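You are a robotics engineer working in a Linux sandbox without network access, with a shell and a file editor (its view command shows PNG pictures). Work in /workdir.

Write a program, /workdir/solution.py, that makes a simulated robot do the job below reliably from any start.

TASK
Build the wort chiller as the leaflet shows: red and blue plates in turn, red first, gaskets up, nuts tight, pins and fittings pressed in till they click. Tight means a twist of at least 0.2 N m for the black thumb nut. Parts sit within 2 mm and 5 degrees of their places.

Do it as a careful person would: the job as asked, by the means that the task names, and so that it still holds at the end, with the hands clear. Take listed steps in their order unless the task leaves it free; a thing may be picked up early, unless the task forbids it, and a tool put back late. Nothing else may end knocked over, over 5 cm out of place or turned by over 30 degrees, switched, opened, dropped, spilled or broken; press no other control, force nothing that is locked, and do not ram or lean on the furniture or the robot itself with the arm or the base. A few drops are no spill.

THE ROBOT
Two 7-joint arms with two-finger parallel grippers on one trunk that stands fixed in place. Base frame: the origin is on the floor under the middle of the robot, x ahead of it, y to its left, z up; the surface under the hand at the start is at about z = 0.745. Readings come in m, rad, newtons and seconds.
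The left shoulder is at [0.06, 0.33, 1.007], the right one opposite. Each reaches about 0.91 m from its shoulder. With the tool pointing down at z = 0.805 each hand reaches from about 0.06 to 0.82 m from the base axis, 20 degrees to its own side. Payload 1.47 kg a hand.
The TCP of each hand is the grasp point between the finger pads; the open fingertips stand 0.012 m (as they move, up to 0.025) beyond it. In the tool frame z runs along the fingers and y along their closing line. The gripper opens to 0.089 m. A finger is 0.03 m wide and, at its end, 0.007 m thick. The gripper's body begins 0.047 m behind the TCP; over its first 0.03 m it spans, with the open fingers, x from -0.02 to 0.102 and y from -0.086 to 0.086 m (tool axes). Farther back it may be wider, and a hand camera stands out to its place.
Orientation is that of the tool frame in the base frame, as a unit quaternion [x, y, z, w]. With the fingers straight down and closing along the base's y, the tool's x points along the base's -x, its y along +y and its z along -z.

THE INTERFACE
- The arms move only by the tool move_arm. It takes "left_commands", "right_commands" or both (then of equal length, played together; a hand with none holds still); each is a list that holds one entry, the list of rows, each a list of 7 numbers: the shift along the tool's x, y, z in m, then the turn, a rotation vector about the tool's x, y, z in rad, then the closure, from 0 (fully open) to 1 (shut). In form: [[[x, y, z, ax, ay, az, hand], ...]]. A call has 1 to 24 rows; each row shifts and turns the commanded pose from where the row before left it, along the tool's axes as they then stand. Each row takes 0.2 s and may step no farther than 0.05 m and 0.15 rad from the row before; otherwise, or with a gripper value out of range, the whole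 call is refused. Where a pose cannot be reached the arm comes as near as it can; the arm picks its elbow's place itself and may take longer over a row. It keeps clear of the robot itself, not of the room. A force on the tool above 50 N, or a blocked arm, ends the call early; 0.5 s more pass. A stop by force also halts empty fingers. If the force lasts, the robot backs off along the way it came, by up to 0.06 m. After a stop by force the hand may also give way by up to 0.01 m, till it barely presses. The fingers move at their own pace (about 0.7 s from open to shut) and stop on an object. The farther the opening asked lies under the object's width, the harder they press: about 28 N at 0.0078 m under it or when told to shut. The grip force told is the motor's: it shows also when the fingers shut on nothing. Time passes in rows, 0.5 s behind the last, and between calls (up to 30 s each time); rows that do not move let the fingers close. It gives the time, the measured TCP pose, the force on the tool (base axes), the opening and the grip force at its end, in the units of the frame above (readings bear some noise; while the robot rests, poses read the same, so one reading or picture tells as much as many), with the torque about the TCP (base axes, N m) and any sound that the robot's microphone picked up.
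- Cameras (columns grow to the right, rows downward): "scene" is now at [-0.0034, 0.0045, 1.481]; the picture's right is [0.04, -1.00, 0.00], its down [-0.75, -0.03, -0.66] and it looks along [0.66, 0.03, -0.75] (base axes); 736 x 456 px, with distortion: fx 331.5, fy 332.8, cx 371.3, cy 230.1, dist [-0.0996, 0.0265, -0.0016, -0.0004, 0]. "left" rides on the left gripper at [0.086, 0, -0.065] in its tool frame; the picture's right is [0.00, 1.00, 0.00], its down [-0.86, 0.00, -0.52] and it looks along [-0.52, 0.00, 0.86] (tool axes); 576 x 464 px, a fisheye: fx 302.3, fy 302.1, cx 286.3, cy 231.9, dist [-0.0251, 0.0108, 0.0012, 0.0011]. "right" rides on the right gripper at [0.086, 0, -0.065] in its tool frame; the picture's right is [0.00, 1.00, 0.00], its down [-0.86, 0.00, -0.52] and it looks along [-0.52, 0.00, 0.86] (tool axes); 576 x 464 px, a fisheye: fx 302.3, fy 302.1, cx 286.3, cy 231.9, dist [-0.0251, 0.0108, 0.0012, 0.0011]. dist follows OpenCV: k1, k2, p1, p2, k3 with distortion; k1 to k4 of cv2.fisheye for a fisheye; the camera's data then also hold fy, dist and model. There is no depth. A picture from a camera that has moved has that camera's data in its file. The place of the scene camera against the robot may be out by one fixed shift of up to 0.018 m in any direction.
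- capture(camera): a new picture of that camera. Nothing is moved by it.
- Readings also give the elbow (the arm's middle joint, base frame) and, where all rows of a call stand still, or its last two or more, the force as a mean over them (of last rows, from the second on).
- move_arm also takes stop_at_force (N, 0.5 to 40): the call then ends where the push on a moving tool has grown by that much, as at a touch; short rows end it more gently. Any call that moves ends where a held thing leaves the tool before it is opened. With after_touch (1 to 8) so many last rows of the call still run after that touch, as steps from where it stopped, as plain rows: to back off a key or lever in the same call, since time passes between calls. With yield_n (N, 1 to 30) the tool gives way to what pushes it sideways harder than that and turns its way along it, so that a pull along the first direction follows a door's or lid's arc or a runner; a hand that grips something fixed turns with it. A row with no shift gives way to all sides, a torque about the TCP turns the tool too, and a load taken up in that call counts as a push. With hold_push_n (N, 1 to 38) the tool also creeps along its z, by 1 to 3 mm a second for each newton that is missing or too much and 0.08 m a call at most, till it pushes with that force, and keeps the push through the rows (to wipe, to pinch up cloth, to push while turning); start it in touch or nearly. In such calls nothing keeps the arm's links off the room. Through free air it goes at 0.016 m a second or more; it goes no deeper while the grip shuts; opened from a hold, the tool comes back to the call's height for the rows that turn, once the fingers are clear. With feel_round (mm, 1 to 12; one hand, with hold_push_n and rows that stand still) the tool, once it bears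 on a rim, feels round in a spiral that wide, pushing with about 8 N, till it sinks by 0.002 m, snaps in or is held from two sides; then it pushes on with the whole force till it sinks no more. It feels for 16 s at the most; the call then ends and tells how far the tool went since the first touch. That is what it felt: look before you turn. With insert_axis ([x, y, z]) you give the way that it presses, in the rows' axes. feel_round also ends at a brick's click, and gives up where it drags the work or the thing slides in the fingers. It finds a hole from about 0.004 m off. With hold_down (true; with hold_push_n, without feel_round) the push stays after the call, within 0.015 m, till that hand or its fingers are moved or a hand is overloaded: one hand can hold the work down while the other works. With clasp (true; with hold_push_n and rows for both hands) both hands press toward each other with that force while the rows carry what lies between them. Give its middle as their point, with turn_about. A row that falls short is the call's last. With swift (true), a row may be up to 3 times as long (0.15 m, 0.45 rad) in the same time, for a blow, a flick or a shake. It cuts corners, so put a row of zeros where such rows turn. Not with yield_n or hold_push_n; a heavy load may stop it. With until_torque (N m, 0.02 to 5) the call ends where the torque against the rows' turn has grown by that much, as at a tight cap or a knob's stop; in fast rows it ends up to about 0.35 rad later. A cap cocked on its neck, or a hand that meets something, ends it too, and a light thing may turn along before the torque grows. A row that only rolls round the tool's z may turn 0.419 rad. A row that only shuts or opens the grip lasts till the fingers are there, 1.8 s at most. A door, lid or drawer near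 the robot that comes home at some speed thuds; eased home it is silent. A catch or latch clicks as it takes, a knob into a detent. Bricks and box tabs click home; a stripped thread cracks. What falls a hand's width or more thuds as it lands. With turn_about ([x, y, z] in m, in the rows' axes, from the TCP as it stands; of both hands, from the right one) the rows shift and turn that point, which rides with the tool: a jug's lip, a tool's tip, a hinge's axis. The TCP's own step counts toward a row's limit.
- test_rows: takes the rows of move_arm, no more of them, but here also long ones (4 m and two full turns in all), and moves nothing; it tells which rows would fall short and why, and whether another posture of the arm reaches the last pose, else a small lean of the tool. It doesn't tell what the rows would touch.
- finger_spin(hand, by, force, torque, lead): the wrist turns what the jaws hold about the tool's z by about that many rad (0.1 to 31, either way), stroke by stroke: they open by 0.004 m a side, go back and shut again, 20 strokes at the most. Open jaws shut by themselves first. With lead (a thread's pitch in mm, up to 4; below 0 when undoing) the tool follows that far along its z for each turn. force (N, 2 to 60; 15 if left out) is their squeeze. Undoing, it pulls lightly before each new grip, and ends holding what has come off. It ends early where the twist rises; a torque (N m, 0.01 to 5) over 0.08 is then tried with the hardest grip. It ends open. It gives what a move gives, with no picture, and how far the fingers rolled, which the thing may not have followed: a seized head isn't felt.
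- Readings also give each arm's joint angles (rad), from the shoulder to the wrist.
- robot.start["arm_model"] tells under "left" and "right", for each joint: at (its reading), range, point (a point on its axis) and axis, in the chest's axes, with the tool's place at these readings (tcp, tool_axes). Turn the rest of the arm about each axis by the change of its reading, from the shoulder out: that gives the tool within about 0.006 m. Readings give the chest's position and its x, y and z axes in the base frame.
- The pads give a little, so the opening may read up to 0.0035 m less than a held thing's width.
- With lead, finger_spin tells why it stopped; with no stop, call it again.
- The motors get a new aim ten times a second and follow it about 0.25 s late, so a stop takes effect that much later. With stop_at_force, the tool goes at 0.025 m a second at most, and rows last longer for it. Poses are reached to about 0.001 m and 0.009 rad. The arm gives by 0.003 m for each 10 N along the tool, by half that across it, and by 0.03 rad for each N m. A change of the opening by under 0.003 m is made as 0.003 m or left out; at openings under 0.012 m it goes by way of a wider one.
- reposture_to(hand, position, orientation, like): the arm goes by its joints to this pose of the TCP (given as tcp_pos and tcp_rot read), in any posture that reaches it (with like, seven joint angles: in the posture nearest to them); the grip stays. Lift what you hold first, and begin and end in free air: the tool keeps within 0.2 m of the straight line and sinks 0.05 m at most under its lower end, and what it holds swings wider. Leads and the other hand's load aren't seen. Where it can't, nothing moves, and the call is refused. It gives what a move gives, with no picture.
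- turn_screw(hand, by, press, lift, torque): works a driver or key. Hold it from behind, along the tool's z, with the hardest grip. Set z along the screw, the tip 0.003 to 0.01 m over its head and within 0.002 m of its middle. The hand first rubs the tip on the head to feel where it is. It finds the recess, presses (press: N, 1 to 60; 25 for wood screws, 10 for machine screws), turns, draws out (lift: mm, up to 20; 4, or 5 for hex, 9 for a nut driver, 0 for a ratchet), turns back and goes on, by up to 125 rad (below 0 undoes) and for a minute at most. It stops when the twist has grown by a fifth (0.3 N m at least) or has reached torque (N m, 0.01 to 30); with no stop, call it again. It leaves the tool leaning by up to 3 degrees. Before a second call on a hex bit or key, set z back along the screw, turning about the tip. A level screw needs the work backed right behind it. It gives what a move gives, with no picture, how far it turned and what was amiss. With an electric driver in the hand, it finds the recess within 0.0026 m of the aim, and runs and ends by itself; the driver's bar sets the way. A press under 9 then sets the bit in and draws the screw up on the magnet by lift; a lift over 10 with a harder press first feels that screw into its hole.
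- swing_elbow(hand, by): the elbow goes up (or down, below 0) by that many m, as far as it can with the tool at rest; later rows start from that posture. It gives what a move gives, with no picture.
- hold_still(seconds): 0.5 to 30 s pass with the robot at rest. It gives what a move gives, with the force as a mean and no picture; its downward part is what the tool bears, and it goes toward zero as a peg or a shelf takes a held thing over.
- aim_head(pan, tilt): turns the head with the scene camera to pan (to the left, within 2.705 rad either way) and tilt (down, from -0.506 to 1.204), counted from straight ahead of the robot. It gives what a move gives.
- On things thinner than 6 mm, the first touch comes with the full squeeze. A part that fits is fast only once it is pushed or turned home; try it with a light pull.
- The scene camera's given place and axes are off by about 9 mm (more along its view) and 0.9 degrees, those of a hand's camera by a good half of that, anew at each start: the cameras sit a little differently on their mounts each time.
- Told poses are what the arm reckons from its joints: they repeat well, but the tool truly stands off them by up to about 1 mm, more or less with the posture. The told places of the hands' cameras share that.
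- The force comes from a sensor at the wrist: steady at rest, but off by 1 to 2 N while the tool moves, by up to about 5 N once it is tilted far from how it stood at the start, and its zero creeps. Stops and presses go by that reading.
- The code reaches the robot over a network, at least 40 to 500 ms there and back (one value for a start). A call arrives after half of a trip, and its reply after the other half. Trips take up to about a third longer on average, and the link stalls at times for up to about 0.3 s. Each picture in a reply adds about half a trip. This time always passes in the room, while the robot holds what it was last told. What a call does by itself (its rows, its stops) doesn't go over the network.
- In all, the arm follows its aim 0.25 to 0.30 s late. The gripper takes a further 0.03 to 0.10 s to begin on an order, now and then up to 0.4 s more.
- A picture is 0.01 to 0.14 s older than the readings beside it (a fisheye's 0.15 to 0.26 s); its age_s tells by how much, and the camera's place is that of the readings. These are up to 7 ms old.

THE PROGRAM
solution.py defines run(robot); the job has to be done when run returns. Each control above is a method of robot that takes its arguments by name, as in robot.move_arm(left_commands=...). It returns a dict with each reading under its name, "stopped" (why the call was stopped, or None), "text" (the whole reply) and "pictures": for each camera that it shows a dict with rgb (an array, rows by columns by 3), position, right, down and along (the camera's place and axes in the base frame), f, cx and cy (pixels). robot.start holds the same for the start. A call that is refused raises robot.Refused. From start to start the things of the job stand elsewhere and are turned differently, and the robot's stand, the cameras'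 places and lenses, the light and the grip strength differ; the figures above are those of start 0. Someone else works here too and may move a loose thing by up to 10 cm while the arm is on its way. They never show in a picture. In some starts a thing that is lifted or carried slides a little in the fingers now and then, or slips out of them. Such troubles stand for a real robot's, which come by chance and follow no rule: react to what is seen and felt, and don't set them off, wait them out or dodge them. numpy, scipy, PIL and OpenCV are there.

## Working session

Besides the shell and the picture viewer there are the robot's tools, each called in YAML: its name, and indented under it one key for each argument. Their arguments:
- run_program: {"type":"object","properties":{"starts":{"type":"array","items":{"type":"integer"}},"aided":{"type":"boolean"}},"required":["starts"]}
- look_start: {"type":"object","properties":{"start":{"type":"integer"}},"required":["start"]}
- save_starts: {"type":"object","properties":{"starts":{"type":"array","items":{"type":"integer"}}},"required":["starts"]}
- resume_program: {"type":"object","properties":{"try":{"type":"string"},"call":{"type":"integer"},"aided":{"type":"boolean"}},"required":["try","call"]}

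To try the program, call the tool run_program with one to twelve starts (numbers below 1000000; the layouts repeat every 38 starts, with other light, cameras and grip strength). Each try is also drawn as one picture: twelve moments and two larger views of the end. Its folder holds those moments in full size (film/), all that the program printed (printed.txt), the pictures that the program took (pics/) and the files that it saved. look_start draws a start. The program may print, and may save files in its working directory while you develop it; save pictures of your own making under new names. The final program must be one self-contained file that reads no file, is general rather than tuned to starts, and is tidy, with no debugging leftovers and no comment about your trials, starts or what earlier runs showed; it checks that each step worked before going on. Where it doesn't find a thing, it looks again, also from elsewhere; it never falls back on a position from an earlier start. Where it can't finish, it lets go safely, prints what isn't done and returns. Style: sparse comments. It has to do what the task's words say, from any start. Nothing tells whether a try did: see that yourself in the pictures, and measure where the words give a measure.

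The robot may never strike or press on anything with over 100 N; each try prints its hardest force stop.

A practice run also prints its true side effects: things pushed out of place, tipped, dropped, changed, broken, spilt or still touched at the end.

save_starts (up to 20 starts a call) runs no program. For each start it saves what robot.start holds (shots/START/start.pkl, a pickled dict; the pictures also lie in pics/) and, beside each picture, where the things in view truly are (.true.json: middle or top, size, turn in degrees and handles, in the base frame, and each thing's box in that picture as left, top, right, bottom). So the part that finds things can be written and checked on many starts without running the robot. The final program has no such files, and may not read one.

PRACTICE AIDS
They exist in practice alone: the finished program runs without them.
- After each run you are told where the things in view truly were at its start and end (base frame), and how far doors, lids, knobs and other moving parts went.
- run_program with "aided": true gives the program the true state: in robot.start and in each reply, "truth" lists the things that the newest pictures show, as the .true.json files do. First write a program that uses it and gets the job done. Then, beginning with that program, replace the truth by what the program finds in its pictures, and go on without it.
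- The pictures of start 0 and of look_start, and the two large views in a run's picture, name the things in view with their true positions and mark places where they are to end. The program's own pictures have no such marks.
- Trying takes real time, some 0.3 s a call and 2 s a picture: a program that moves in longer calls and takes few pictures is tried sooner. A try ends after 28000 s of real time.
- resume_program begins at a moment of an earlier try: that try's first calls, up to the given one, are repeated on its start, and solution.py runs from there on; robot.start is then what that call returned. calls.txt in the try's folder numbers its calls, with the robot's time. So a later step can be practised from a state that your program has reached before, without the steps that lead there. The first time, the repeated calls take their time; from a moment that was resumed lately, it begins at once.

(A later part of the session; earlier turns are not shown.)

```bash
cd /workdir/dev; cat p1_geom.py p2_model.py
```

```text
"""Builds the wort chiller: guide pins, eight plates, cover, four nuts, four fittings, thermometer."""
from copy import copy
from functools import cache, partial
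from itertools import product

import cv2
import numpy as np
from scipy.spatial.transform import Rotation

MM = 0.001
PI = np.pi
UP = np.array([0., 0., 1.])


def wrap(a, period=2 * PI):
    return (a + period / 2) % period - period / 2


def norm(v):
    return np.linalg.norm(v, axis=-1)


def unit(v):
    return v / (norm(v)[..., None] + 1e-12)


def exp_rot(v):
    return cv2.Rodrigues(np.asarray(v, float))[0]


def log_rot(R):
    return Rotation.from_matrix(R).as_rotvec()


class Pose:
    def __init__(self, p=(0, 0, 0), R=None):
        self.p = np.array(p, float)
        self.R = np.eye(3) if R is None else np.array(R, float)

    def __matmul__(self, other):
        return Pose(self(other.p), self.R @ other.R)

    def __call__(self, points):
        return np.asarray(points, float) @ self.R.T + self.p

    def inv(self):
        return Pose(-self.R.T @ self.p, self.R.T)

    def shifted(self, d):
        return Pose(self.p + d, self.R)

    def raised(self, dz):
        return self.shifted(UP * dz)

    @property
    def yaw(self):
        return np.arctan2(self.R[1, 0] - self.R[0, 1], self.R[0, 0] + self.R[1, 1])

    @property
    def tilt(self):
        return np.arccos(np.clip(self.R[2, 2], -1, 1))


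def flat(x, y, z, yaw=0.):
    return Pose((x, y, z), exp_rot(UP * yaw))


def pointing(azimuth, lean=0.):
    """Tool axes: fingers down, the camera toward azimuth, the fingertips leaning the same way."""
    return exp_rot(UP * azimuth) @ exp_rot([0, -lean, 0]) @ np.diag([1., -1., -1.])


# ---------------------------------------------------------------- the parts, as boxes and cylinders

NONE, STEEL, CHROME, HOLE, WOOD, WHITE, BLACK, BRASS, RED, BLUE, HAND = range(11)

PIN_X, STUD_X, STUD_Y, PORT_X, PORT_Y = 65 * MM, 83 * MM, 34 * MM, 42 * MM, 13.5 * MM
BASE_H, STUD_TOP, PLATE_H, RACK_H, COVER_H, BOSS_TOP = 24 * MM, 89 * MM, 4.5 * MM, 15 * MM, 8 * MM, 34 * MM
PIN_L, NUT_H, FITTING_H, HOLDER_H, HOLDER_PITCH = 56 * MM, 16 * MM, 21 * MM, 24 * MM, 55 * MM
FULL_GAP, TABLE_Z = 0.0889, 0.745
CORNERS = [(1, 1), (-1, -1), (1, -1), (-1, 1)]


class Solid:
    """An upright box or cylinder, given in mm; traced solids lend their edges to the fits."""

    def __init__(self, material, x, y, z0, z1, half_x, half_y=None, traced=True):
        self.material, self.traced, self.round = material, traced, half_y is None
        self.centre = np.array([x, y, (z0 + z1) / 2]) * MM
        self.half = np.array([half_x, half_x if self.round else half_y, (z1 - z0) / 2]) * MM

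    def hit(self, origin, rays):
        o = origin - self.centre
        rays = np.where(np.abs(rays) < 1e-9, 1e-9, rays)
        a, b = (-self.half - o) / rays, (self.half - o) / rays
        near, far = np.minimum(a, b).max(1), np.maximum(a, b).min(1)
        if self.round:
            aa, bb = (rays[:, :2] ** 2).sum(1), rays[:, :2] @ o[:2]
            disc = bb ** 2 - aa * (o[:2] @ o[:2] - self.half[0] ** 2)
            root = np.sqrt(np.maximum(disc, 0))
            near = np.where(disc > 0, np.maximum(near, (-bb - root) / aa), np.inf)
            far = np.minimum(far, (-bb + root) / aa)
        return np.where((near < far) & (near > 0), near, np.inf)

    def edges(self, eye, step):
        points, tangents = [], []

        def line(middle, axis):
            n = int(2 * self.half[axis] / step)
            s = (np.arange(n) - (n - 1) / 2) * step
            points.append(middle + np.outer(s, np.eye(3)[axis]))
            tangents.append(np.tile(np.eye(3)[axis], (n, 1)))

        r, h = self.half[0], self.half[2]
        if self.round:
            a = np.linspace(0, 2 * PI, 4 * max(3, int(PI * r / step / 2)), endpoint=False)
            for z in (h, -h) if h > 0.3 * MM else (h,):
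                points.append(np.c_[r * np.cos(a), r * np.sin(a), np.full(len(a), z)])
                tangents.append(np.c_[-np.sin(a), np.cos(a), 0 * a])
            e = eye - self.centre
            if norm(e[:2]) > r:
                for a in np.arctan2(e[1], e[0]) + np.arccos(r / norm(e[:2])) * np.array([1, -1]):
                    line(r * np.array([np.cos(a), np.sin(a), 0]), 2)
        else:
            for axis in range(3):
                for signs in CORNERS:
                    line(self.half * np.insert(signs, axis, 0), axis)
        return np.vstack(points) + self.centre, np.vstack(tangents)

    def distance(self, points):
        d = np.abs(points - self.centre) - self.half
        if self.round:
            d = np.c_[norm((points - self.centre)[:, :2]) - self.half[0], d[:, 2]]
        return norm(np.maximum(d, 0)) + np.minimum(d.max(1), 0)


def hole(x, y, z, radius, traced=True):
    return Solid(HOLE, x, y, z - 0.05, z + 0.05, radius, traced=traced)


def plate_shape(colour):
    s = 1 if colour == BLUE else -1
    shape = [Solid(STEEL, 0, 0, 0, 3.4, 75, 26, traced=False)]
    for k in (1, -1):
        shape += [Solid(colour, 0, 23.85 * k, 3.4, 4, 74.7, 1.95), Solid(colour, 73.3 * k, 0, 3.4, 4, 1.5, 22.5),
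                  Solid(colour, 54.8 * k, 0, 3.4, 4, 1.9, 22.5), Solid(colour, 42 * k, 13.5 * k * s, 3.4, 4, 7.4),
                  hole(42 * k, 13.5 * k * s, 4, 5.5, traced=False)]
    return shape


def base_shape():
    return ([Solid(STEEL, 0, 0, 0, 24, 100, 50), hole(65, 0, 24, 4.25), hole(-65, 0, 24, 4.25)]
            + [Solid(WHITE, 83 * i, 34 * j, 24, 88, 3) for i, j in CORNERS])


def cover_shape():
    shape = [Solid(STEEL, 0, 0, 0, 8, 100, 50), Solid(STEEL, 0, 0, 8, 34, 11), hole(0, 0, 34, 4),
             hole(65, 0, 8, 5.1), hole(-65, 0, 8, 5.1)]
    for i, j in CORNERS:
        shape += [hole(83 * i, 34 * j, 8, 4.2), Solid(RED if i == j else BLUE, 42 * i, 13.5 * j, 8, 8.3, 11.2),
                  Solid(HAND, 42 * i, 13.5 * j, 8, 20, 5.6, traced=False)]
    return shape


def fitting_shape(colour):
    return [Solid(colour, 0, 0, 0, 20, 9), Solid(CHROME, 0, 0, 20, 33.5, 4.4), hole(0, 0, 33.5, 2.6)]


SHAPES = {
    'red plate': plate_shape(RED), 'blue plate': plate_shape(BLUE), 'base': base_shape(), 'cover': cover_shape(),
    'red fitting': fitting_shape(RED), 'blue fitting': fitting_shape(BLUE),
    'pin': [Solid(BRASS, 0, 0, 1.5, 54.5, 4), Solid(BRASS, 0, 0, 0, 56, 2.5)],
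    'nut': [Solid(BLACK, 0, 0, 5, 16, 11.8), Solid(BLACK, 0, 0, 0, 5, 8), hole(0, 0, 16, 3.1)],
    'thermometer': [Solid(STEEL, 0, 0, 0, 10.2, 15.5), Solid(WHITE, 0, 0, 10.2, 10.4, 15), Solid(STEEL, 0, 0, -20, 0, 3)],
    'holder': [Solid(WOOD, 0, 0, 0, 24, 75, 22), Solid(WHITE, 55, 0, 24, 24.1, 15, traced=False)],
    'rest': [Solid(WOOD, 0, 0, -15, -3, 56, 62)],
    'table': [Solid(WHITE, 0, 0, -25, 0, 300, 520)],
}


def fingertip(gap):
    """How far the fingertips stand beyond the TCP at this opening."""
    return np.sqrt(0.055 ** 2 - (gap / 2 - 0.009) ** 2) - 0.030


def hand_shape(gap):
    y, z = gap / 2 / MM, fingertip(gap) / MM
    shape = [Solid(HAND, 0, 0, -90, -46, 25, 90, traced=False)]
    for k in (1, -1):
        shape += [Solid(HAND, 0, k * (y + 4), z - 45, z + 1, 16.5, 5, traced=False),
                  Solid(HAND, 0, k * (y + 20), z - 70, z - 30, 20, 20, traced=False)]
    return shape


def finger_shape(gap):
    y, z = gap / 2 / MM, fingertip(gap) / MM
    shape = []
    for k in (1, -1):
        shape += [Solid(BLACK, 0, k * (y + 4.45), z - 36, z - 3, 16, 2.45),
                  Solid(BLACK, 0, k * (y + 4.45), z - 36, z - 1.7, 15, 2.45),
                  Solid(BLACK, 0, k * (y + 0.65), z - 36, z - 2.2, 13.6, 1),
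                  Solid(HAND, 0, k * (y + 20), z - 70, z - 30, 22, 21, traced=False),
                  Solid(HAND, 0, k * (y + 10), z - 40, z - 9, 9, 3, traced=False)]
    return shape


def hand_envelope(gap):
    y, z = gap / 2 / MM, fingertip(gap) / MM
    shape = [Solid(HAND, 83, 0, -110, -47, 19, 19), Solid(HAND, 0, 0, -130, -75, 40, 55)]
    for k in (1, -1):
        shape += [Solid(HAND, 0, k * (y + 3.5), z - 36, z, 16, 3.5), Solid(HAND, 0, k * (y + 10), z - 40, z - 9, 8, 3),
                  Solid(HAND, 0, k * (y + 16), z - 46, z - 32, 18, 10), Solid(HAND, 0, k * (y + 21), z - 90, z - 46, 20, 21)]
    return shape


def skin(shape, step):
    """Points on the faces of the solids' boxes."""
    points = []
    for solid in shape:
        g = np.stack(np.meshgrid(*(np.linspace(-1, 1, int(2 * h / step) + 2) for h in solid.half)), -1).reshape(-1, 3)
        points.append(g[np.abs(g).max(1) == 1] * solid.half + solid.centre)
    return np.vstack(points)


@cache
def hand_points(millimetres, step=6 * MM):
    return skin(hand_envelope(millimetres * MM), step)


class Part:
    def __init__(self, kind, pose, shape=None):
        self.kind, self.pose, self.shape = kind, pose, shape or SHAPES[kind]
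        self.radius = max(norm(np.abs(s.centre) + s.half) for s in self.shape)

    def distance(self, points):
        local = self.pose.inv()(points)
        return np.min([s.distance(local) for s in self.shape], axis=0)


def cast(eye, rays, parts):
    """Depth and material of what each ray meets first."""
    depth, material = np.full(len(rays), np.inf), np.zeros(len(rays), int)
    for part in parts:
        origin, local = part.pose.inv()(eye), rays @ part.pose.R
        close = np.flatnonzero(origin @ origin - (local @ origin) ** 2 < part.radius ** 2)
        for solid in part.shape if len(close) else ():
            t = solid.hit(origin, local[close])
            first = t < depth[close]
            depth[close[first]], material[close[first]] = t[first], solid.material
    return depth, material
```

```bash
cd /workdir/dev; cat p4_motion.py p5_bench.py
```

```text
# ---------------------------------------------------------------- the arms

STRETCH = 0.644  # shoulder to wrist, with the elbow still a little bent


class Trouble(Exception):
    """A step did not work out."""


def between(a, b, t):
    return Pose(a.p + t * (b.p - a.p), a.R @ exp_rot(t * log_rot(a.R.T @ b.R)))


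class Kinematics:
    def __init__(self, model, chest):
        self.at, self.range = np.array(model['at']), np.array(model['range'])
        self.points, self.axes = np.array(model['point']) + chest, unit(np.array(model['axis']))
        u, _, vt = np.linalg.svd(np.array(model['tool_axes']).T)
        self.tool = Pose(np.array(model['tcp']) + chest, u @ vt)

    def forward(self, q):
        """The tool's pose, and a point and the direction of each joint's axis."""
        R, t, points, axes = np.eye(3), np.zeros(3), np.zeros((7, 3)), np.zeros((7, 3))
        for i in range(7):
            points[i], axes[i] = R @ self.points[i] + t, R @ self.axes[i]
            R = R @ exp_rot(self.axes[i] * (q[i] - self.at[i]))
            t = points[i] - R @ self.points[i]
        return Pose(R @ self.tool.p + t, R @ self.tool.R), points, axes

    def solve(self, goal, q, swing=0.):
        q = np.array(q, float)
        for _ in range(40):
            tool, points, axes = self.forward(q)
            error = np.r_[goal.p - tool.p, 0.3 * log_rot(goal.R @ tool.R.T), 0.1 * (swing - q[2])]
            J = np.vstack([np.cross(axes, tool.p - points).T, 0.3 * axes.T, 0.1 * np.eye(7)[2]])
            step = np.linalg.solve(J.T @ J + 1e-4 * np.eye(7), J.T @ error)
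            q += step * min(1, 0.4 / np.abs(step).max())
            if np.abs(step).max() < 1e-3:
                break
        q[6] = wrap(q[6])
        inside = (q > self.range[:, 0] + 0.08).all() and (q < self.range[:, 1] - 0.08).all()
        return q if inside and norm(error[:6]) < 2e-3 and norm(points[5] - points[0]) < STRETCH else None

    def links(self, q):
        """The tool's pose, and points along the arm's middle line."""
        tool, points, _ = self.forward(q)
        chain = np.vstack([points[[3, 5, 6]], tool((0, 0, -0.15))])
        return tool, np.vstack([np.linspace(a, b, 4) for a, b in zip(chain, chain[1:])])


class Arm:
    def __init__(self, robot, side):
        self.robot, self.side, self.sign = robot, side, 1 if side == 'left' else -1
        self.kin = Kinematics(robot.start['arm_model'][side], np.array(robot.start['chest position']))
        self.shoulder = self.kin.points[0]
        self.closure, self.mount, self.clicked = 0., NOMINAL_MOUNT, False
        self.load, self.hold, self.last_view = None, None, None
        self.read(robot.start)

    def read(self, reply, aim=None):
        get = lambda name: np.array(reply[f'{self.side}_{name}'], float)
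        self.pose = Pose(get('tcp_pos'), Rotation.from_quat(get('tcp_rot')).as_matrix())
        self.q, self.force, self.gap = get('joint angles'), get('contact_force'), float(get('finger_gap'))
        self.twist = get('moment')[2]
        self.text, self.stopped = reply['text'], reply['stopped']
        self.clicked |= 'heard' in self.text and ('snap' in self.text or 'click' in self.text)
        self.aim = self.pose if aim is None or self.stopped or 'short' in self.text else aim
        if self.load:
            self.load.pose = self.pose @ self.hold
        return reply

    def posture(self, goal):
        if norm(goal((0, 0, -0.247)) - self.shoulder) > STRETCH + 0.08:
            return None
        azimuth = np.arctan2(goal.R[0, 1], -goal.R[1, 1])
        bearing = np.arctan2(*(goal.p - self.shoulder)[1::-1])
        return self.kin.solve(goal, [self.sign * -bearing, 0.4, 0, 1.6, 0, 1.0, self.sign * wrap(azimuth - bearing)])

    def send(self, rows, **options):
        rows = [[float(v) for v in row] for row in rows]
        return self.robot.move_arm(**{f'{self.side}_commands': [rows]}, **options)

    def move(self, *goals, gap=None, step=0.04, **options):
        """Goes through the poses on straight lines; the fingers go to the gap on the way."""
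        if gap is not None:
            self.closure = 1 - gap / FULL_GAP
        path = [self.aim]
        for goal in goals:
            last = path[-1]
            n = int(max(norm(goal.p - last.p) / step, norm(log_rot(last.R.T @ goal.R)) / 0.13)) + 1
            path += [between(last, goal, (i + 1) / n) for i in range(n)]
        for i in range(0, len(path) - 1, 24):
            piece = path[i:i + 25]
            steps = [a.inv() @ b for a, b in zip(piece, piece[1:])]
            self.read(self.send([[*s.p, *log_rot(s.R), self.closure] for s in steps], **options), piece[-1])
            if self.stopped:
                break
        return not self.stopped

    def grip(self, gap):
        self.closure = 1 - gap / FULL_GAP
        self.read(self.send([[0, 0, 0, 0, 0, 0, self.closure]]), self.aim)

    def lower(self, depth, force, **options):
        return self.move(self.aim.raised(-depth), stop_at_force=force, **options)

    def settle(self, goal, point=(0, 0, 0)):
        """Goes to the goal and takes out the sideways error of a point that rides on the tool."""
        self.move(goal)
        for _ in range(3):
            self.rest()
            error = (goal(point) - self.pose(point)) * [1, 1, 0]
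            if norm(error) < 0.45 * MM:
                break
            self.move(self.aim.shifted(0.75 * error))

    def jump(self, goal, q):
        self.read(self.robot.reposture_to(hand=self.side, position=goal.p.tolist(), like=q.tolist(),
                                          orientation=Rotation.from_matrix(goal.R).as_quat().tolist()), goal)

    def rest(self, seconds=0.5):
        self.read(self.robot.hold_still(seconds=seconds), self.aim)

    def look(self):
        self.rest()
        self.last_view = self.view(self.robot.capture(camera=self.side))
        return self.last_view

    def preview(self, tool):
        view = copy(self.last_view)
        view.tool, view.mount, view.gap = tool, self.mount, self.gap
        return view

    def view(self, reply):
        data = reply['pictures'][self.side]
        return View(data, Pose(self.pose.p, told_pose(data).R @ NOMINAL_MOUNT.R.T), self.mount, self.gap)
# ---------------------------------------------------------------- the table and the ways over it

CRUISE = TABLE_Z + 0.11


class Bench:
    """What stands on the table, and how the arms get about over it."""

    def __init__(self, robot):
        self.robot, self.arms = robot, [Arm(robot, side) for side in ('left', 'right')]
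        self.table, self.active = None, None
        self.loose, self.built, self.fixed = [], [], []

    @property
    def things(self):
        return self.loose + self.built + self.fixed

    def room(self, points):
        """Distance from possible walls round the table, and from the leaflet that leans at its back."""
        x, y, z = self.table.inv()(points).T
        leaflet = np.maximum(0.9 * (0.065 + 0.45 * z - x), np.abs(y) - 0.25)
        return np.min([0.532 - np.abs(y), 0.3 - x, leaflet], axis=0)

    def clearance(self, points, ignore=()):
        least = self.room(points).min()
        low = points[points[:, 2] < CRUISE + 0.02]
        for part in self.things:
            near = low[norm(low - part.pose.p) < part.radius + 0.02]
            if len(near) and part not in ignore:
                least = min(least, part.distance(near).min())
        return least

    def bulk(self, arm):
        points = hand_points(round(arm.gap / MM), 10 * MM)
        return np.vstack([points, arm.hold(skin(arm.load.shape, 10 * MM))]) if arm.load else points

    def aloft(self, arm, pose, rise=0.):
        lowest = pose(self.bulk(arm))[:, 2].min()
        inward = unit((arm.shoulder - pose.p) * [1, 1, 0])
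        return pose.raised(max(CRUISE + rise - lowest, 0)).shifted(0.5 * rise * inward)

    def swing_is_free(self, arm, first, last):
        bulk, gaps = self.bulk(arm), []
        for q in np.linspace(first, last, 16):
            tool, links = arm.kin.links(q)
            points = tool(bulk)
            gaps.append(min(self.room(points).min(), self.room(links).min() - 0.055,
                            points[:, 2].min() - (CRUISE - 0.025)))
        return min(gaps) > min(0.015, gaps[0] - 0.003, gaps[-1] - 0.003)

    def swing(self, arm, goal):
        """Goes by the joints to a pose over the goal, on a way that has been checked."""
        for rise in (0, 0.025, 0.06, 0.11):
            start, end = self.aloft(arm, arm.aim, rise), self.aloft(arm, goal, rise)
            first, last = arm.kin.solve(start, arm.q, arm.q[2]), arm.posture(end)
            if first is not None and last is not None and self.swing_is_free(arm, first, last):
                if norm(start.p - arm.aim.p) > MM:
                    arm.move(self.aloft(arm, arm.aim), start)
                try:
                    arm.jump(end, last)
                    return not arm.stopped
                except self.robot.Refused:
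                    continue
        return False

    def parking(self, arm):
        ahead = self.table.R[:, 0]
        return Pose(arm.shoulder + 0.33 * ahead, pointing(self.table.yaw))

    def park(self, arm):
        if not self.swing(arm, self.parking(arm)):
            raise Trouble(f'the {arm.side} arm has no free way back')

    def travel(self, arm, goal):
        if self.active not in (arm, None):
            self.park(self.active)
        self.active = arm
        if not self.swing(arm, goal):
            self.park(arm)
            if not self.swing(arm, goal):
                raise Trouble(f'the {arm.side} arm has no free way')
        if norm(goal.p - arm.aim.p) > MM and not arm.move(self.aloft(arm, goal), goal):
            raise Trouble(f'the {arm.side} hand met something on its way')

    def find_table(self, views):
        _, table = candidates(views, 'table', flat(0.5, 0, 0), (0.9, 1.2), 1, cell=10 * MM)[0]
        refine([(v, table) for v in views], [], [Freedom(table.pose, (20, 20, 0, 0, 0, 3), [(table, 'pose')])], (12, 8, 5))
        ahead = table.pose.R[:, 0] @ table.pose.p > 0
        self.table = table.pose @ flat(0, 0, 0, 0 if ahead else PI)

    def tour(self, turn=0.):
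        """Pictures of each half of the table from several sides."""
        views = {arm: [] for arm in self.arms}
        for side, arms in ((-1, self.arms[::-1]), (1, self.arms)):
            for x, y, z, azimuth, gap in ((-.18, .03, .18, 0, FULL_GAP), (-.15, .2, .15, -90, FULL_GAP),
                                          (-.12, .33, .17, 0, FULL_GAP), (-.15, .31, .15, 80, .05),
                                          (-.15, .27, .16, 140, .025)):
                goal = self.table @ Pose((x, side * y, z), pointing(side * np.radians(azimuth) + turn))
                arm = next((a for a in arms if a.posture(goal) is not None), None)
                if arm:
                    self.travel(arm, goal)
                    if abs(arm.gap - gap) > 3 * MM and not arm.load:
                        arm.grip(gap)
                    views[arm].append(arm.look())
        return views
```

```bash
cd /workdir/dev; cat p3_vision.py p3b_search.py
```

```text
# ---------------------------------------------------------------- pictures and edge fits

TINTS = {RED: (0.8, -1.4, 0.6), BLUE: (-0.9, 0., 0.9), BRASS: (0.25, 0.65, -1.3), WOOD: (0.9, 0., -0.9),
         BLACK: (-0.33, -0.34, -0.33)}
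NOMINAL_MOUNT = Pose((0.0863, 0, -0.0648), exp_rot([0, -0.5439, 0]) @ exp_rot(UP * PI / 2))


def sample(image, uv):
    flat_uv = uv.reshape(-1, 2).astype(np.float32)
    grid = np.pad(flat_uv, ((0, 512 - len(flat_uv) % 512), (0, 0))).reshape(-1, 512, 2)
    values = cv2.remap(image, grid, None, cv2.INTER_LINEAR, borderMode=cv2.BORDER_REPLICATE)
    return values.reshape(-1, *image.shape[2:])[:len(flat_uv)].reshape(*uv.shape[:-1], *image.shape[2:])


def told_pose(data):
    u, _, vt = np.linalg.svd(np.array([data['right'], data['down'], data['along']]).T)
    return Pose(data['position'], u @ vt)


class View:
    """A picture with its camera, which sits at mount on tool (the scene camera: on the base frame)."""

    def __init__(self, data, tool=None, mount=None, gap=None):
        self.data, self.tool, self.mount, self.gap = data, tool or Pose(), mount or told_pose(data), gap
        self.focal = np.array([data['f'], data.get('fy', data['f'])])
        self.middle = np.array([data['cx'], data['cy']])
        self.dist, self.fisheye = np.array(data['dist'], float), data['model'] == 'fisheye'
        rgb = np.asarray(data['rgb'], np.float32)
        self.size = np.array(rgb.shape[1::-1])
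        pixels = rgb[::4, ::4].reshape(-1, 3)
        top, low = pixels.max(1), pixels.min(1)
        pale = pixels[(low > 0.6 * top) & (top < 250) & (top >= min(np.percentile(top, 55), 150))]
        white = np.median(pale, axis=0) if len(pale) > 50 else np.ones(3)
        self.rgb = cv2.GaussianBlur(rgb * (white.mean() / white).astype(np.float32), (0, 0), 0.6)
        self.bright = np.percentile(pixels.mean(1), 85)

    @property
    def pose(self):
        return self.tool @ self.mount

    def pixels(self, q):
        """Pixels of points given in the camera's frame."""
        d = self.dist
        if self.fisheye:
            r = norm(q[..., :2]) + 1e-12
            t = np.arctan2(r, q[..., 2])
            t2 = t * t
            xy = q[..., :2] * (t * (1 + t2 * (d[0] + t2 * (d[1] + t2 * (d[2] + t2 * d[3])))) / r)[..., None]
        else:
            z = np.maximum(q[..., 2], 1e-3)
            a, b = q[..., 0] / z, q[..., 1] / z
            r2 = np.minimum(a * a + b * b, 3)
            k = 1 + r2 * (d[0] + r2 * (d[1] + r2 * d[4]))
            xy = np.stack([a * k + 2 * d[2] * a * b + d[3] * (r2 + 2 * a * a),
                           b * k + d[2] * (r2 + 2 * b * b) + 2 * d[3] * a * b], -1)
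        return xy * self.focal + self.middle

    def project(self, points):
        return self.pixels(self.pose.inv()(points))

    def inside(self, uv, border=6):
        ok = ((uv > border) & (uv < self.size - 1 - border)).all(-1)
        return ok & (norm(uv - self.middle) < 1.03 * self.focal[0] - border) if self.fisheye else ok

    def shows(self, points, others=(), border=15):
        """Which of the points are in the picture and not hidden."""
        rays = np.atleast_2d(points) - self.pose.p
        depth = cast(self.pose.p, unit(rays), self.hand() + list(others))[0]
        return self.inside(self.project(np.atleast_2d(points)), border) & (depth > norm(rays))

    def hand(self):
        return [Part('hand', self.tool, hand_shape(self.gap))] if self.gap is not None else []

    def overhead(self, points):
        """Colours at a grid of points, and which of them the picture shows past the hand."""
        free = np.ones(self.rgb.shape[:2], np.float32)
        for solid in hand_shape(self.gap) if self.gap is not None else ():
            outline = self.project(self.tool(solid.edges(self.mount.p, 8 * MM)[0]))
            cv2.fillConvexPoly(free, cv2.convexHull(outline.astype(np.int32)), 0)
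        uv = self.project(points)
        return sample(self.rgb, uv), cv2.erode(self.inside(uv) * sample(free, uv), np.ones((3, 3)))


class Trace:
    """Points on a part's outline that a view should show, each with the contrast to expect."""

    def __init__(self, view, part, others, spacing=3.5):
        self.view, self.part = view, part
        eye = view.pose.p
        step = max(spacing * norm(part.pose.p - eye) / view.focal[0], 0.8 * MM)
        pieces = [s.edges(part.pose.inv()(eye), step) for s in part.shape if s.traced]
        local, tangent = (np.vstack(x) for x in zip(*pieces))
        own = np.concatenate([[s.material] * len(x[0]) for s, x in zip([s for s in part.shape if s.traced], pieces)])
        points, tangent = part.pose(local), tangent @ part.pose.R.T
        across = np.cross(tangent, unit(points - eye))
        keep = view.inside(view.project(points)) & (norm(across) > 0.25)
        local, own, points, tangent, across = local[keep], own[keep], points[keep], tangent[keep], unit(across[keep])
        scene = [part] + [o for o in others if o is not part] + (view.hand() if part.kind != 'fingers' else [])
        (da, ma), (db, mb) = (cast(eye, unit(points + s * across - eye), scene) for s in (0.1 * MM, -0.1 * MM))
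        reach = norm(points - eye)
        keep = (np.minimum(da, db) > reach - 4 * MM) & (ma != HAND) & (mb != HAND) & ((ma == own) | (mb == own))
        keep &= (own != CHROME) | np.isin(ma, (RED, BLUE)) | np.isin(mb, (RED, BLUE))
        with np.errstate(invalid='ignore'):
            keep &= (ma != mb) | ((own == STEEL) & (np.abs(da - db) > 4 * MM))
        self.local, points, own, ma, mb = local[keep], points[keep], own[keep], ma[keep], mb[keep]
        uv = view.project(points)
        along = unit(view.project(points + 1e-4 * tangent[keep]) - uv)
        self.normal = along[:, ::-1] * [1, -1]
        self.normal *= np.sign(((view.project(points + 1e-4 * across[keep]) - uv) * self.normal).sum(1))[:, None]
        self.normal *= np.where(ma == own, 1, -1)[:, None]
        self.tint = np.array([TINTS.get(m, (0, 0, 0)) for m in own], float).reshape(-1, 3)
        other = np.where(ma == own, mb, ma)
        self.tint[(own == HOLE) & (other == BLACK)] = TINTS[BLACK]
        for colour in (RED, BLUE):
            self.tint[np.isin(own, (STEEL, CHROME)) & (other == colour)] = -np.array(TINTS[colour])
        self.material = own

    def __len__(self):
        return len(self.local)

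    def contrast(self, inner, outer):
        """How well colours on the two sides of the points agree with the edge expected there."""
        d = inner - outer
        tinted = (d * self.tint).sum(-1)
        return np.where(self.tint.any(1), tinted, 0.58 * norm(d)) / (0.5 * (inner + outer).mean(-1) + 20)

    def measure(self, reach):
        """Finds the edge within reach (px) of each point; gives its pixel and a weight."""
        uv = self.view.project(self.part.pose(self.local))
        s = np.arange(-reach - 1.5, reach + 1.6, 0.5)
        grid = uv + s[:, None, None] * self.normal
        along = self.normal[:, ::-1] * [1, -1]
        colour = sum(sample(self.view.rgb, grid + k * along) for k in (-1, 0, 1)) / 3
        score = self.contrast(colour[4:], colour[:-4])
        slope = score * (0.5 * (colour[4:] + colour[:-4]).mean(-1) + 20)
        s = s[2:-2]
        peak = (slope[1:-1] >= slope[2:]) & (slope[1:-1] > slope[:-2])
        rank = np.where(peak, np.sqrt(np.maximum(score[1:-1], 0)), 0) * np.exp(-(s[1:-1, None] / reach) ** 2)
        i, n = rank.argmax(0) + 1, np.arange(len(self))
        a, b, c = slope[i - 1, n], slope[i, n], slope[i + 1, n]
        offset = s[i] + 0.25 * np.clip((a - c) / np.minimum(a - 2 * b + c, -1e-6), -1, 1)
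        self.found = uv + offset[:, None] * self.normal
        self.weight = np.where(rank.max(0) > 0, np.clip((score[i, n] - 0.025) / 0.1, 0, 1), 0)

    def residual(self):
        """Distances to the found edges (px), and how they change as the points move in the base frame."""
        camera = self.view.pose
        q = camera.inv()(self.part.pose(self.local))
        r = ((self.view.pixels(q + 1e-6 * np.eye(4, 3, -1)[:, None]) - self.found) * self.normal).sum(-1)
        return r[0], (r[1:] - r[0]).T / 1e-6 @ camera.R.T

    def agreement(self):
        self.measure(2.5)
        return (self.weight > 0.25) & (np.abs(self.residual()[0]) < 1.2)


class Freedom:
    """Six unknowns with a prior (mm, degrees) that move the named poses about a frame."""

    def __init__(self, frame, sigma, targets):
        self.frame, self.x = frame, np.zeros(6)
        self.sigma = np.maximum(np.r_[np.array(sigma[:3]) * MM, np.radians(sigma[3:])], 1e-7)
        self.targets = [(thing, name, getattr(thing, name)) for thing, name in targets]

    def apply(self):
        change = self.frame @ Pose(self.x[:3], exp_rot(self.x[3:])) @ self.frame.inv()
        for thing, name, first in self.targets:
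            setattr(thing, name, change @ first)

    def jacobian(self, trace, gradient):
        for thing, name, _ in self.targets:
            if thing is trace.part or thing is trace.view and (name == 'mount' or trace.part.kind != 'fingers'):
                frame = trace.view.tool @ self.frame if name == 'mount' else self.frame
                g = gradient @ frame.R * (1 if name == 'pose' else -1)
                return np.c_[g, np.cross(frame.inv()(trace.part.pose(trace.local)) - self.x[:3], g)]
        return None


def refine(pairs, others, freedoms, reaches=(4, 2.5, 2.5)):
    """Moves the freedoms till the outlines of the (view, part) pairs lie on the pictures' edges."""
    sigma = np.concatenate([f.sigma for f in freedoms])
    traces = []
    for reach in reaches:
        traces = [t for t in (Trace(view, part, others) for view, part in pairs) if len(t) > 5]
        for t in traces:
            t.measure(reach)
        for _ in range(3):
            x = np.concatenate([f.x for f in freedoms])
            H, g = np.diag(sigma ** -2), x / sigma ** 2
            for t in traces:
                r, gradient = t.residual()
                blocks = [(k, f.jacobian(t, gradient)) for k, f in enumerate(freedoms)]
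                index = np.concatenate([6 * k + np.arange(6) for k, J in blocks if J is not None])
                J = np.hstack([J for _, J in blocks if J is not None])
                w = 0.5 * t.weight / (1 + (r / (0.25 * reach)) ** 2)
                H[np.ix_(index, index)] += J.T @ (J * w[:, None])
                g[index] += J.T @ (w * r)
            for f, d in zip(freedoms, np.linalg.solve(H, g).reshape(-1, 6)):
                f.x = f.x - d
                f.apply()
    return traces


def quality(traces):
    """The share of outline points that lie on an edge."""
    good = np.concatenate([t.agreement() for t in traces] + [[]])
    return good.mean() if len(good) > 12 else 0.


def fit(views, parts, others, sigma, reaches=(7, 4, 2.5), frame=None):
    """Moves the parts as one body onto the pictures; gives the share of their outline that agrees."""
    freedom = Freedom(frame or parts[0].pose, sigma, [(p, 'pose') for p in parts])
    return quality(refine([(v, p) for v in views for p in parts], others, [freedom], reaches))


def mount_by_fingers(views):
    """A first guess of where a hand camera sits on its tool."""
    fingers = [(v, Part('fingers', v.tool, finger_shape(v.gap))) for v in views]
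    best = (-1, NOMINAL_MOUNT)
    for shift in sorted(product((0, 7, -7), repeat=3), key=np.linalg.norm):
        first = NOMINAL_MOUNT.shifted(np.array(shift) * MM)
        for view in views:
            view.mount = first
        freedom = Freedom(first, [5, 5, 5, .2, .2, .2], [(v, 'mount') for v in views])
        best = max(best, (quality(refine(fingers, [], [freedom], (20, 10, 5, 3))), views[0].mount), key=lambda b: b[0])
        if best[0] > 0.7:
            break
    for view in views:
        view.mount = best[1]


def mount_by_plates(views, plates):
    """Where the camera sits, from the fingers and from plates seen from several sides."""
    fingers = [(v, Part('fingers', v.tool, finger_shape(v.gap))) for v in views]
    freedoms = [Freedom(views[0].mount, [5, 5, 5, .5, .5, .5], [(v, 'mount') for v in views])]
    freedoms += [Freedom(p.pose, [15, 15, 1, .1, .1, 5], [(p, 'pose')]) for p in plates]
    freedoms += [Freedom(v.tool, [.3, .3, .3, .08, .08, .08], [(v, 'tool')]) for v in views]
    for reach in (8, 5, 3, 2.5):
        for view, part in fingers:
            part.pose = view.tool
        traces = refine(fingers + list(product(views, plates)), plates, freedoms, [reach])
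    return quality([t for t in traces if t.part in plates])
# ---------------------------------------------------------------- searching for things

OUTLINE = -1
# kind: height of its foot over the table, height of the face looked at (mm), turns to try (degrees), cues
LOOKS = {
    'table': (0, 0, np.arange(0, 180, 2.5), [OUTLINE, WHITE]),
    'base': (0, 24, range(0, 180, 4), [OUTLINE, HOLE]), 'cover': (0, 8, range(0, 180, 4), [OUTLINE, RED, BLUE]),
    'red plate': (15, 4, range(0, 180, 4), [RED]), 'blue plate': (15, 4, range(0, 180, 4), [BLUE]),
    'holder': (0, 24, range(0, 360, 6), [WOOD]), 'nut': (0, 13, [0], [BLACK]),
    'red fitting': (0, 13, [0], [RED]), 'blue fitting': (0, 13, [0], [BLUE]),
}


def edge_field(image, scale):
    """Edge strength along the doubled angle of the gradient, so that light and dark sides count alike."""
    gx, gy = (cv2.Sobel(image, cv2.CV_32F, *d) / scale for d in ((1, 0), (0, 1)))
    size = np.hypot(gx, gy) + 1e-6
    return np.dstack([gx * gx - gy * gy, 2 * gx * gy]) * (np.minimum(size, 1) / size ** 2)[..., None]


def cue_map(colours, cue, bright):
    r, g, b = np.moveaxis(colours / (colours.mean(-1, keepdims=True) + 25), -1, 0)
    grey = colours.mean(-1)
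    if cue == OUTLINE:
        return edge_field(grey, 0.8 * (cv2.blur(grey, (3, 3)) + 20))
    if cue == HOLE:
        value = (1 - grey / (cv2.blur(grey, (11, 11)) + 5) - 0.1) / 0.3
    elif cue == WHITE:
        value = (colours.max(-1) / bright - 0.55) / 0.3
    elif cue == BLACK:
        light = colours.max(-1)
        value = (0.8 - light / (cv2.morphologyEx(light, cv2.MORPH_CLOSE, np.ones((19, 19))) + 1)) / 0.25 - 4 * np.abs(r - b)
    else:
        value = {RED: r - g - 1.3 * np.maximum(g - b, 0) - 0.06, BLUE: np.minimum(b - g, 0.6 * (b - r)) - 0.14,
                 WOOD: np.minimum(g - b, 2 * (g - b) - 0.7 * (r - g)) - 0.1}[cue] / 0.15
    return np.clip(value, 0, 1)[..., None]


def grid(half, cell):
    x, y = np.meshgrid(*(np.arange(-int(h / cell), int(h / cell) + 1) * cell for h in half))
    return np.stack([x, y, 0 * x], -1)


@cache
def templates(kind, cell):
    """What the cues of a thing look like from above, at each of its turns."""
    _, _, turns, cues = LOOKS[kind]
    part = Part(kind, Pose())
    points = grid([part.radius + 0.008 if len(turns) > 1 else 0.02] * 2, cell / 2)
    eye = UP * 100
    top = cast(eye, unit(points.reshape(-1, 3) - eye), [part])[1].reshape(points.shape[:2])
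    middle, size = len(top) // 2, len(top) // 4
    result = []
    for yaw in np.radians(turns):
        c, s = 2 * np.cos(yaw), 2 * np.sin(yaw)
        turn = np.array([[c, s, middle - size * (c + s)], [-s, c, middle - size * (c - s)]])
        draw = lambda mask: cv2.warpAffine(cv2.GaussianBlur(mask.astype(np.float32), (0, 0), 1), turn,
                                           (2 * size + 1,) * 2, flags=cv2.WARP_INVERSE_MAP | cv2.INTER_LINEAR)
        layers = []
        for cue in cues:
            if cue == OUTLINE:
                layer = edge_field(draw(top != NONE), 4)
                layers.append(layer / norm(layer).sum())
            else:
                own, near = draw(top == cue), draw(cv2.dilate(np.uint8(top == cue), np.ones((13, 13))))
                layers.append((own / own.sum() - (near - own) / (near - own).sum())[..., None])
        result.append((yaw, np.dstack(layers) / len(cues)))
    return result


def nearest(views, part, count=3):
    centre = part.pose((0, 0, 0.01))
    return sorted((v for v in views if v.shows(centre)[0]), key=lambda v: norm(v.pose.p - centre))[:count]


def candidates(views, kind, region, half, count, cell=2 * MM, level=None):
    """The best matches of a thing in a region of the table, each as (score, part)."""
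    foot, face, _, cues = LOOKS[kind]
    level = level or TABLE_Z + foot * MM
    points = Pose((*region.p[:2], level + face * MM), region.R)(grid(half, cell))
    total, weight = 0, 1e-3
    for view in views:
        colours, shown = view.overhead(points)
        trust = (shown * np.minimum(0.3 / norm(points - view.pose.p), 2) ** 3)[..., None]
        total = total + trust * np.dstack([cue_map(colours, cue, view.bright) for cue in cues])
        weight = weight + trust
    layers = np.float32(total / weight)
    options = templates(kind, cell)
    scores = np.array([sum(cv2.filter2D(layers[..., k], -1, t[..., k], borderType=cv2.BORDER_CONSTANT)
                           for k in range(t.shape[2])) for _, t in options])
    best, found = scores.max(0), []
    for _ in range(count):
        i = np.unravel_index(best.argmax(), best.shape)
        yaw = region.yaw + options[scores[:, i[0], i[1]].argmax()][0]
        found.append((best[i], Part(kind, flat(*points[i][:2], level, yaw))))
        best[norm(points - points[i]) < min(0.05, 1.2 * found[-1][1].radius)] = -1
    return found
```

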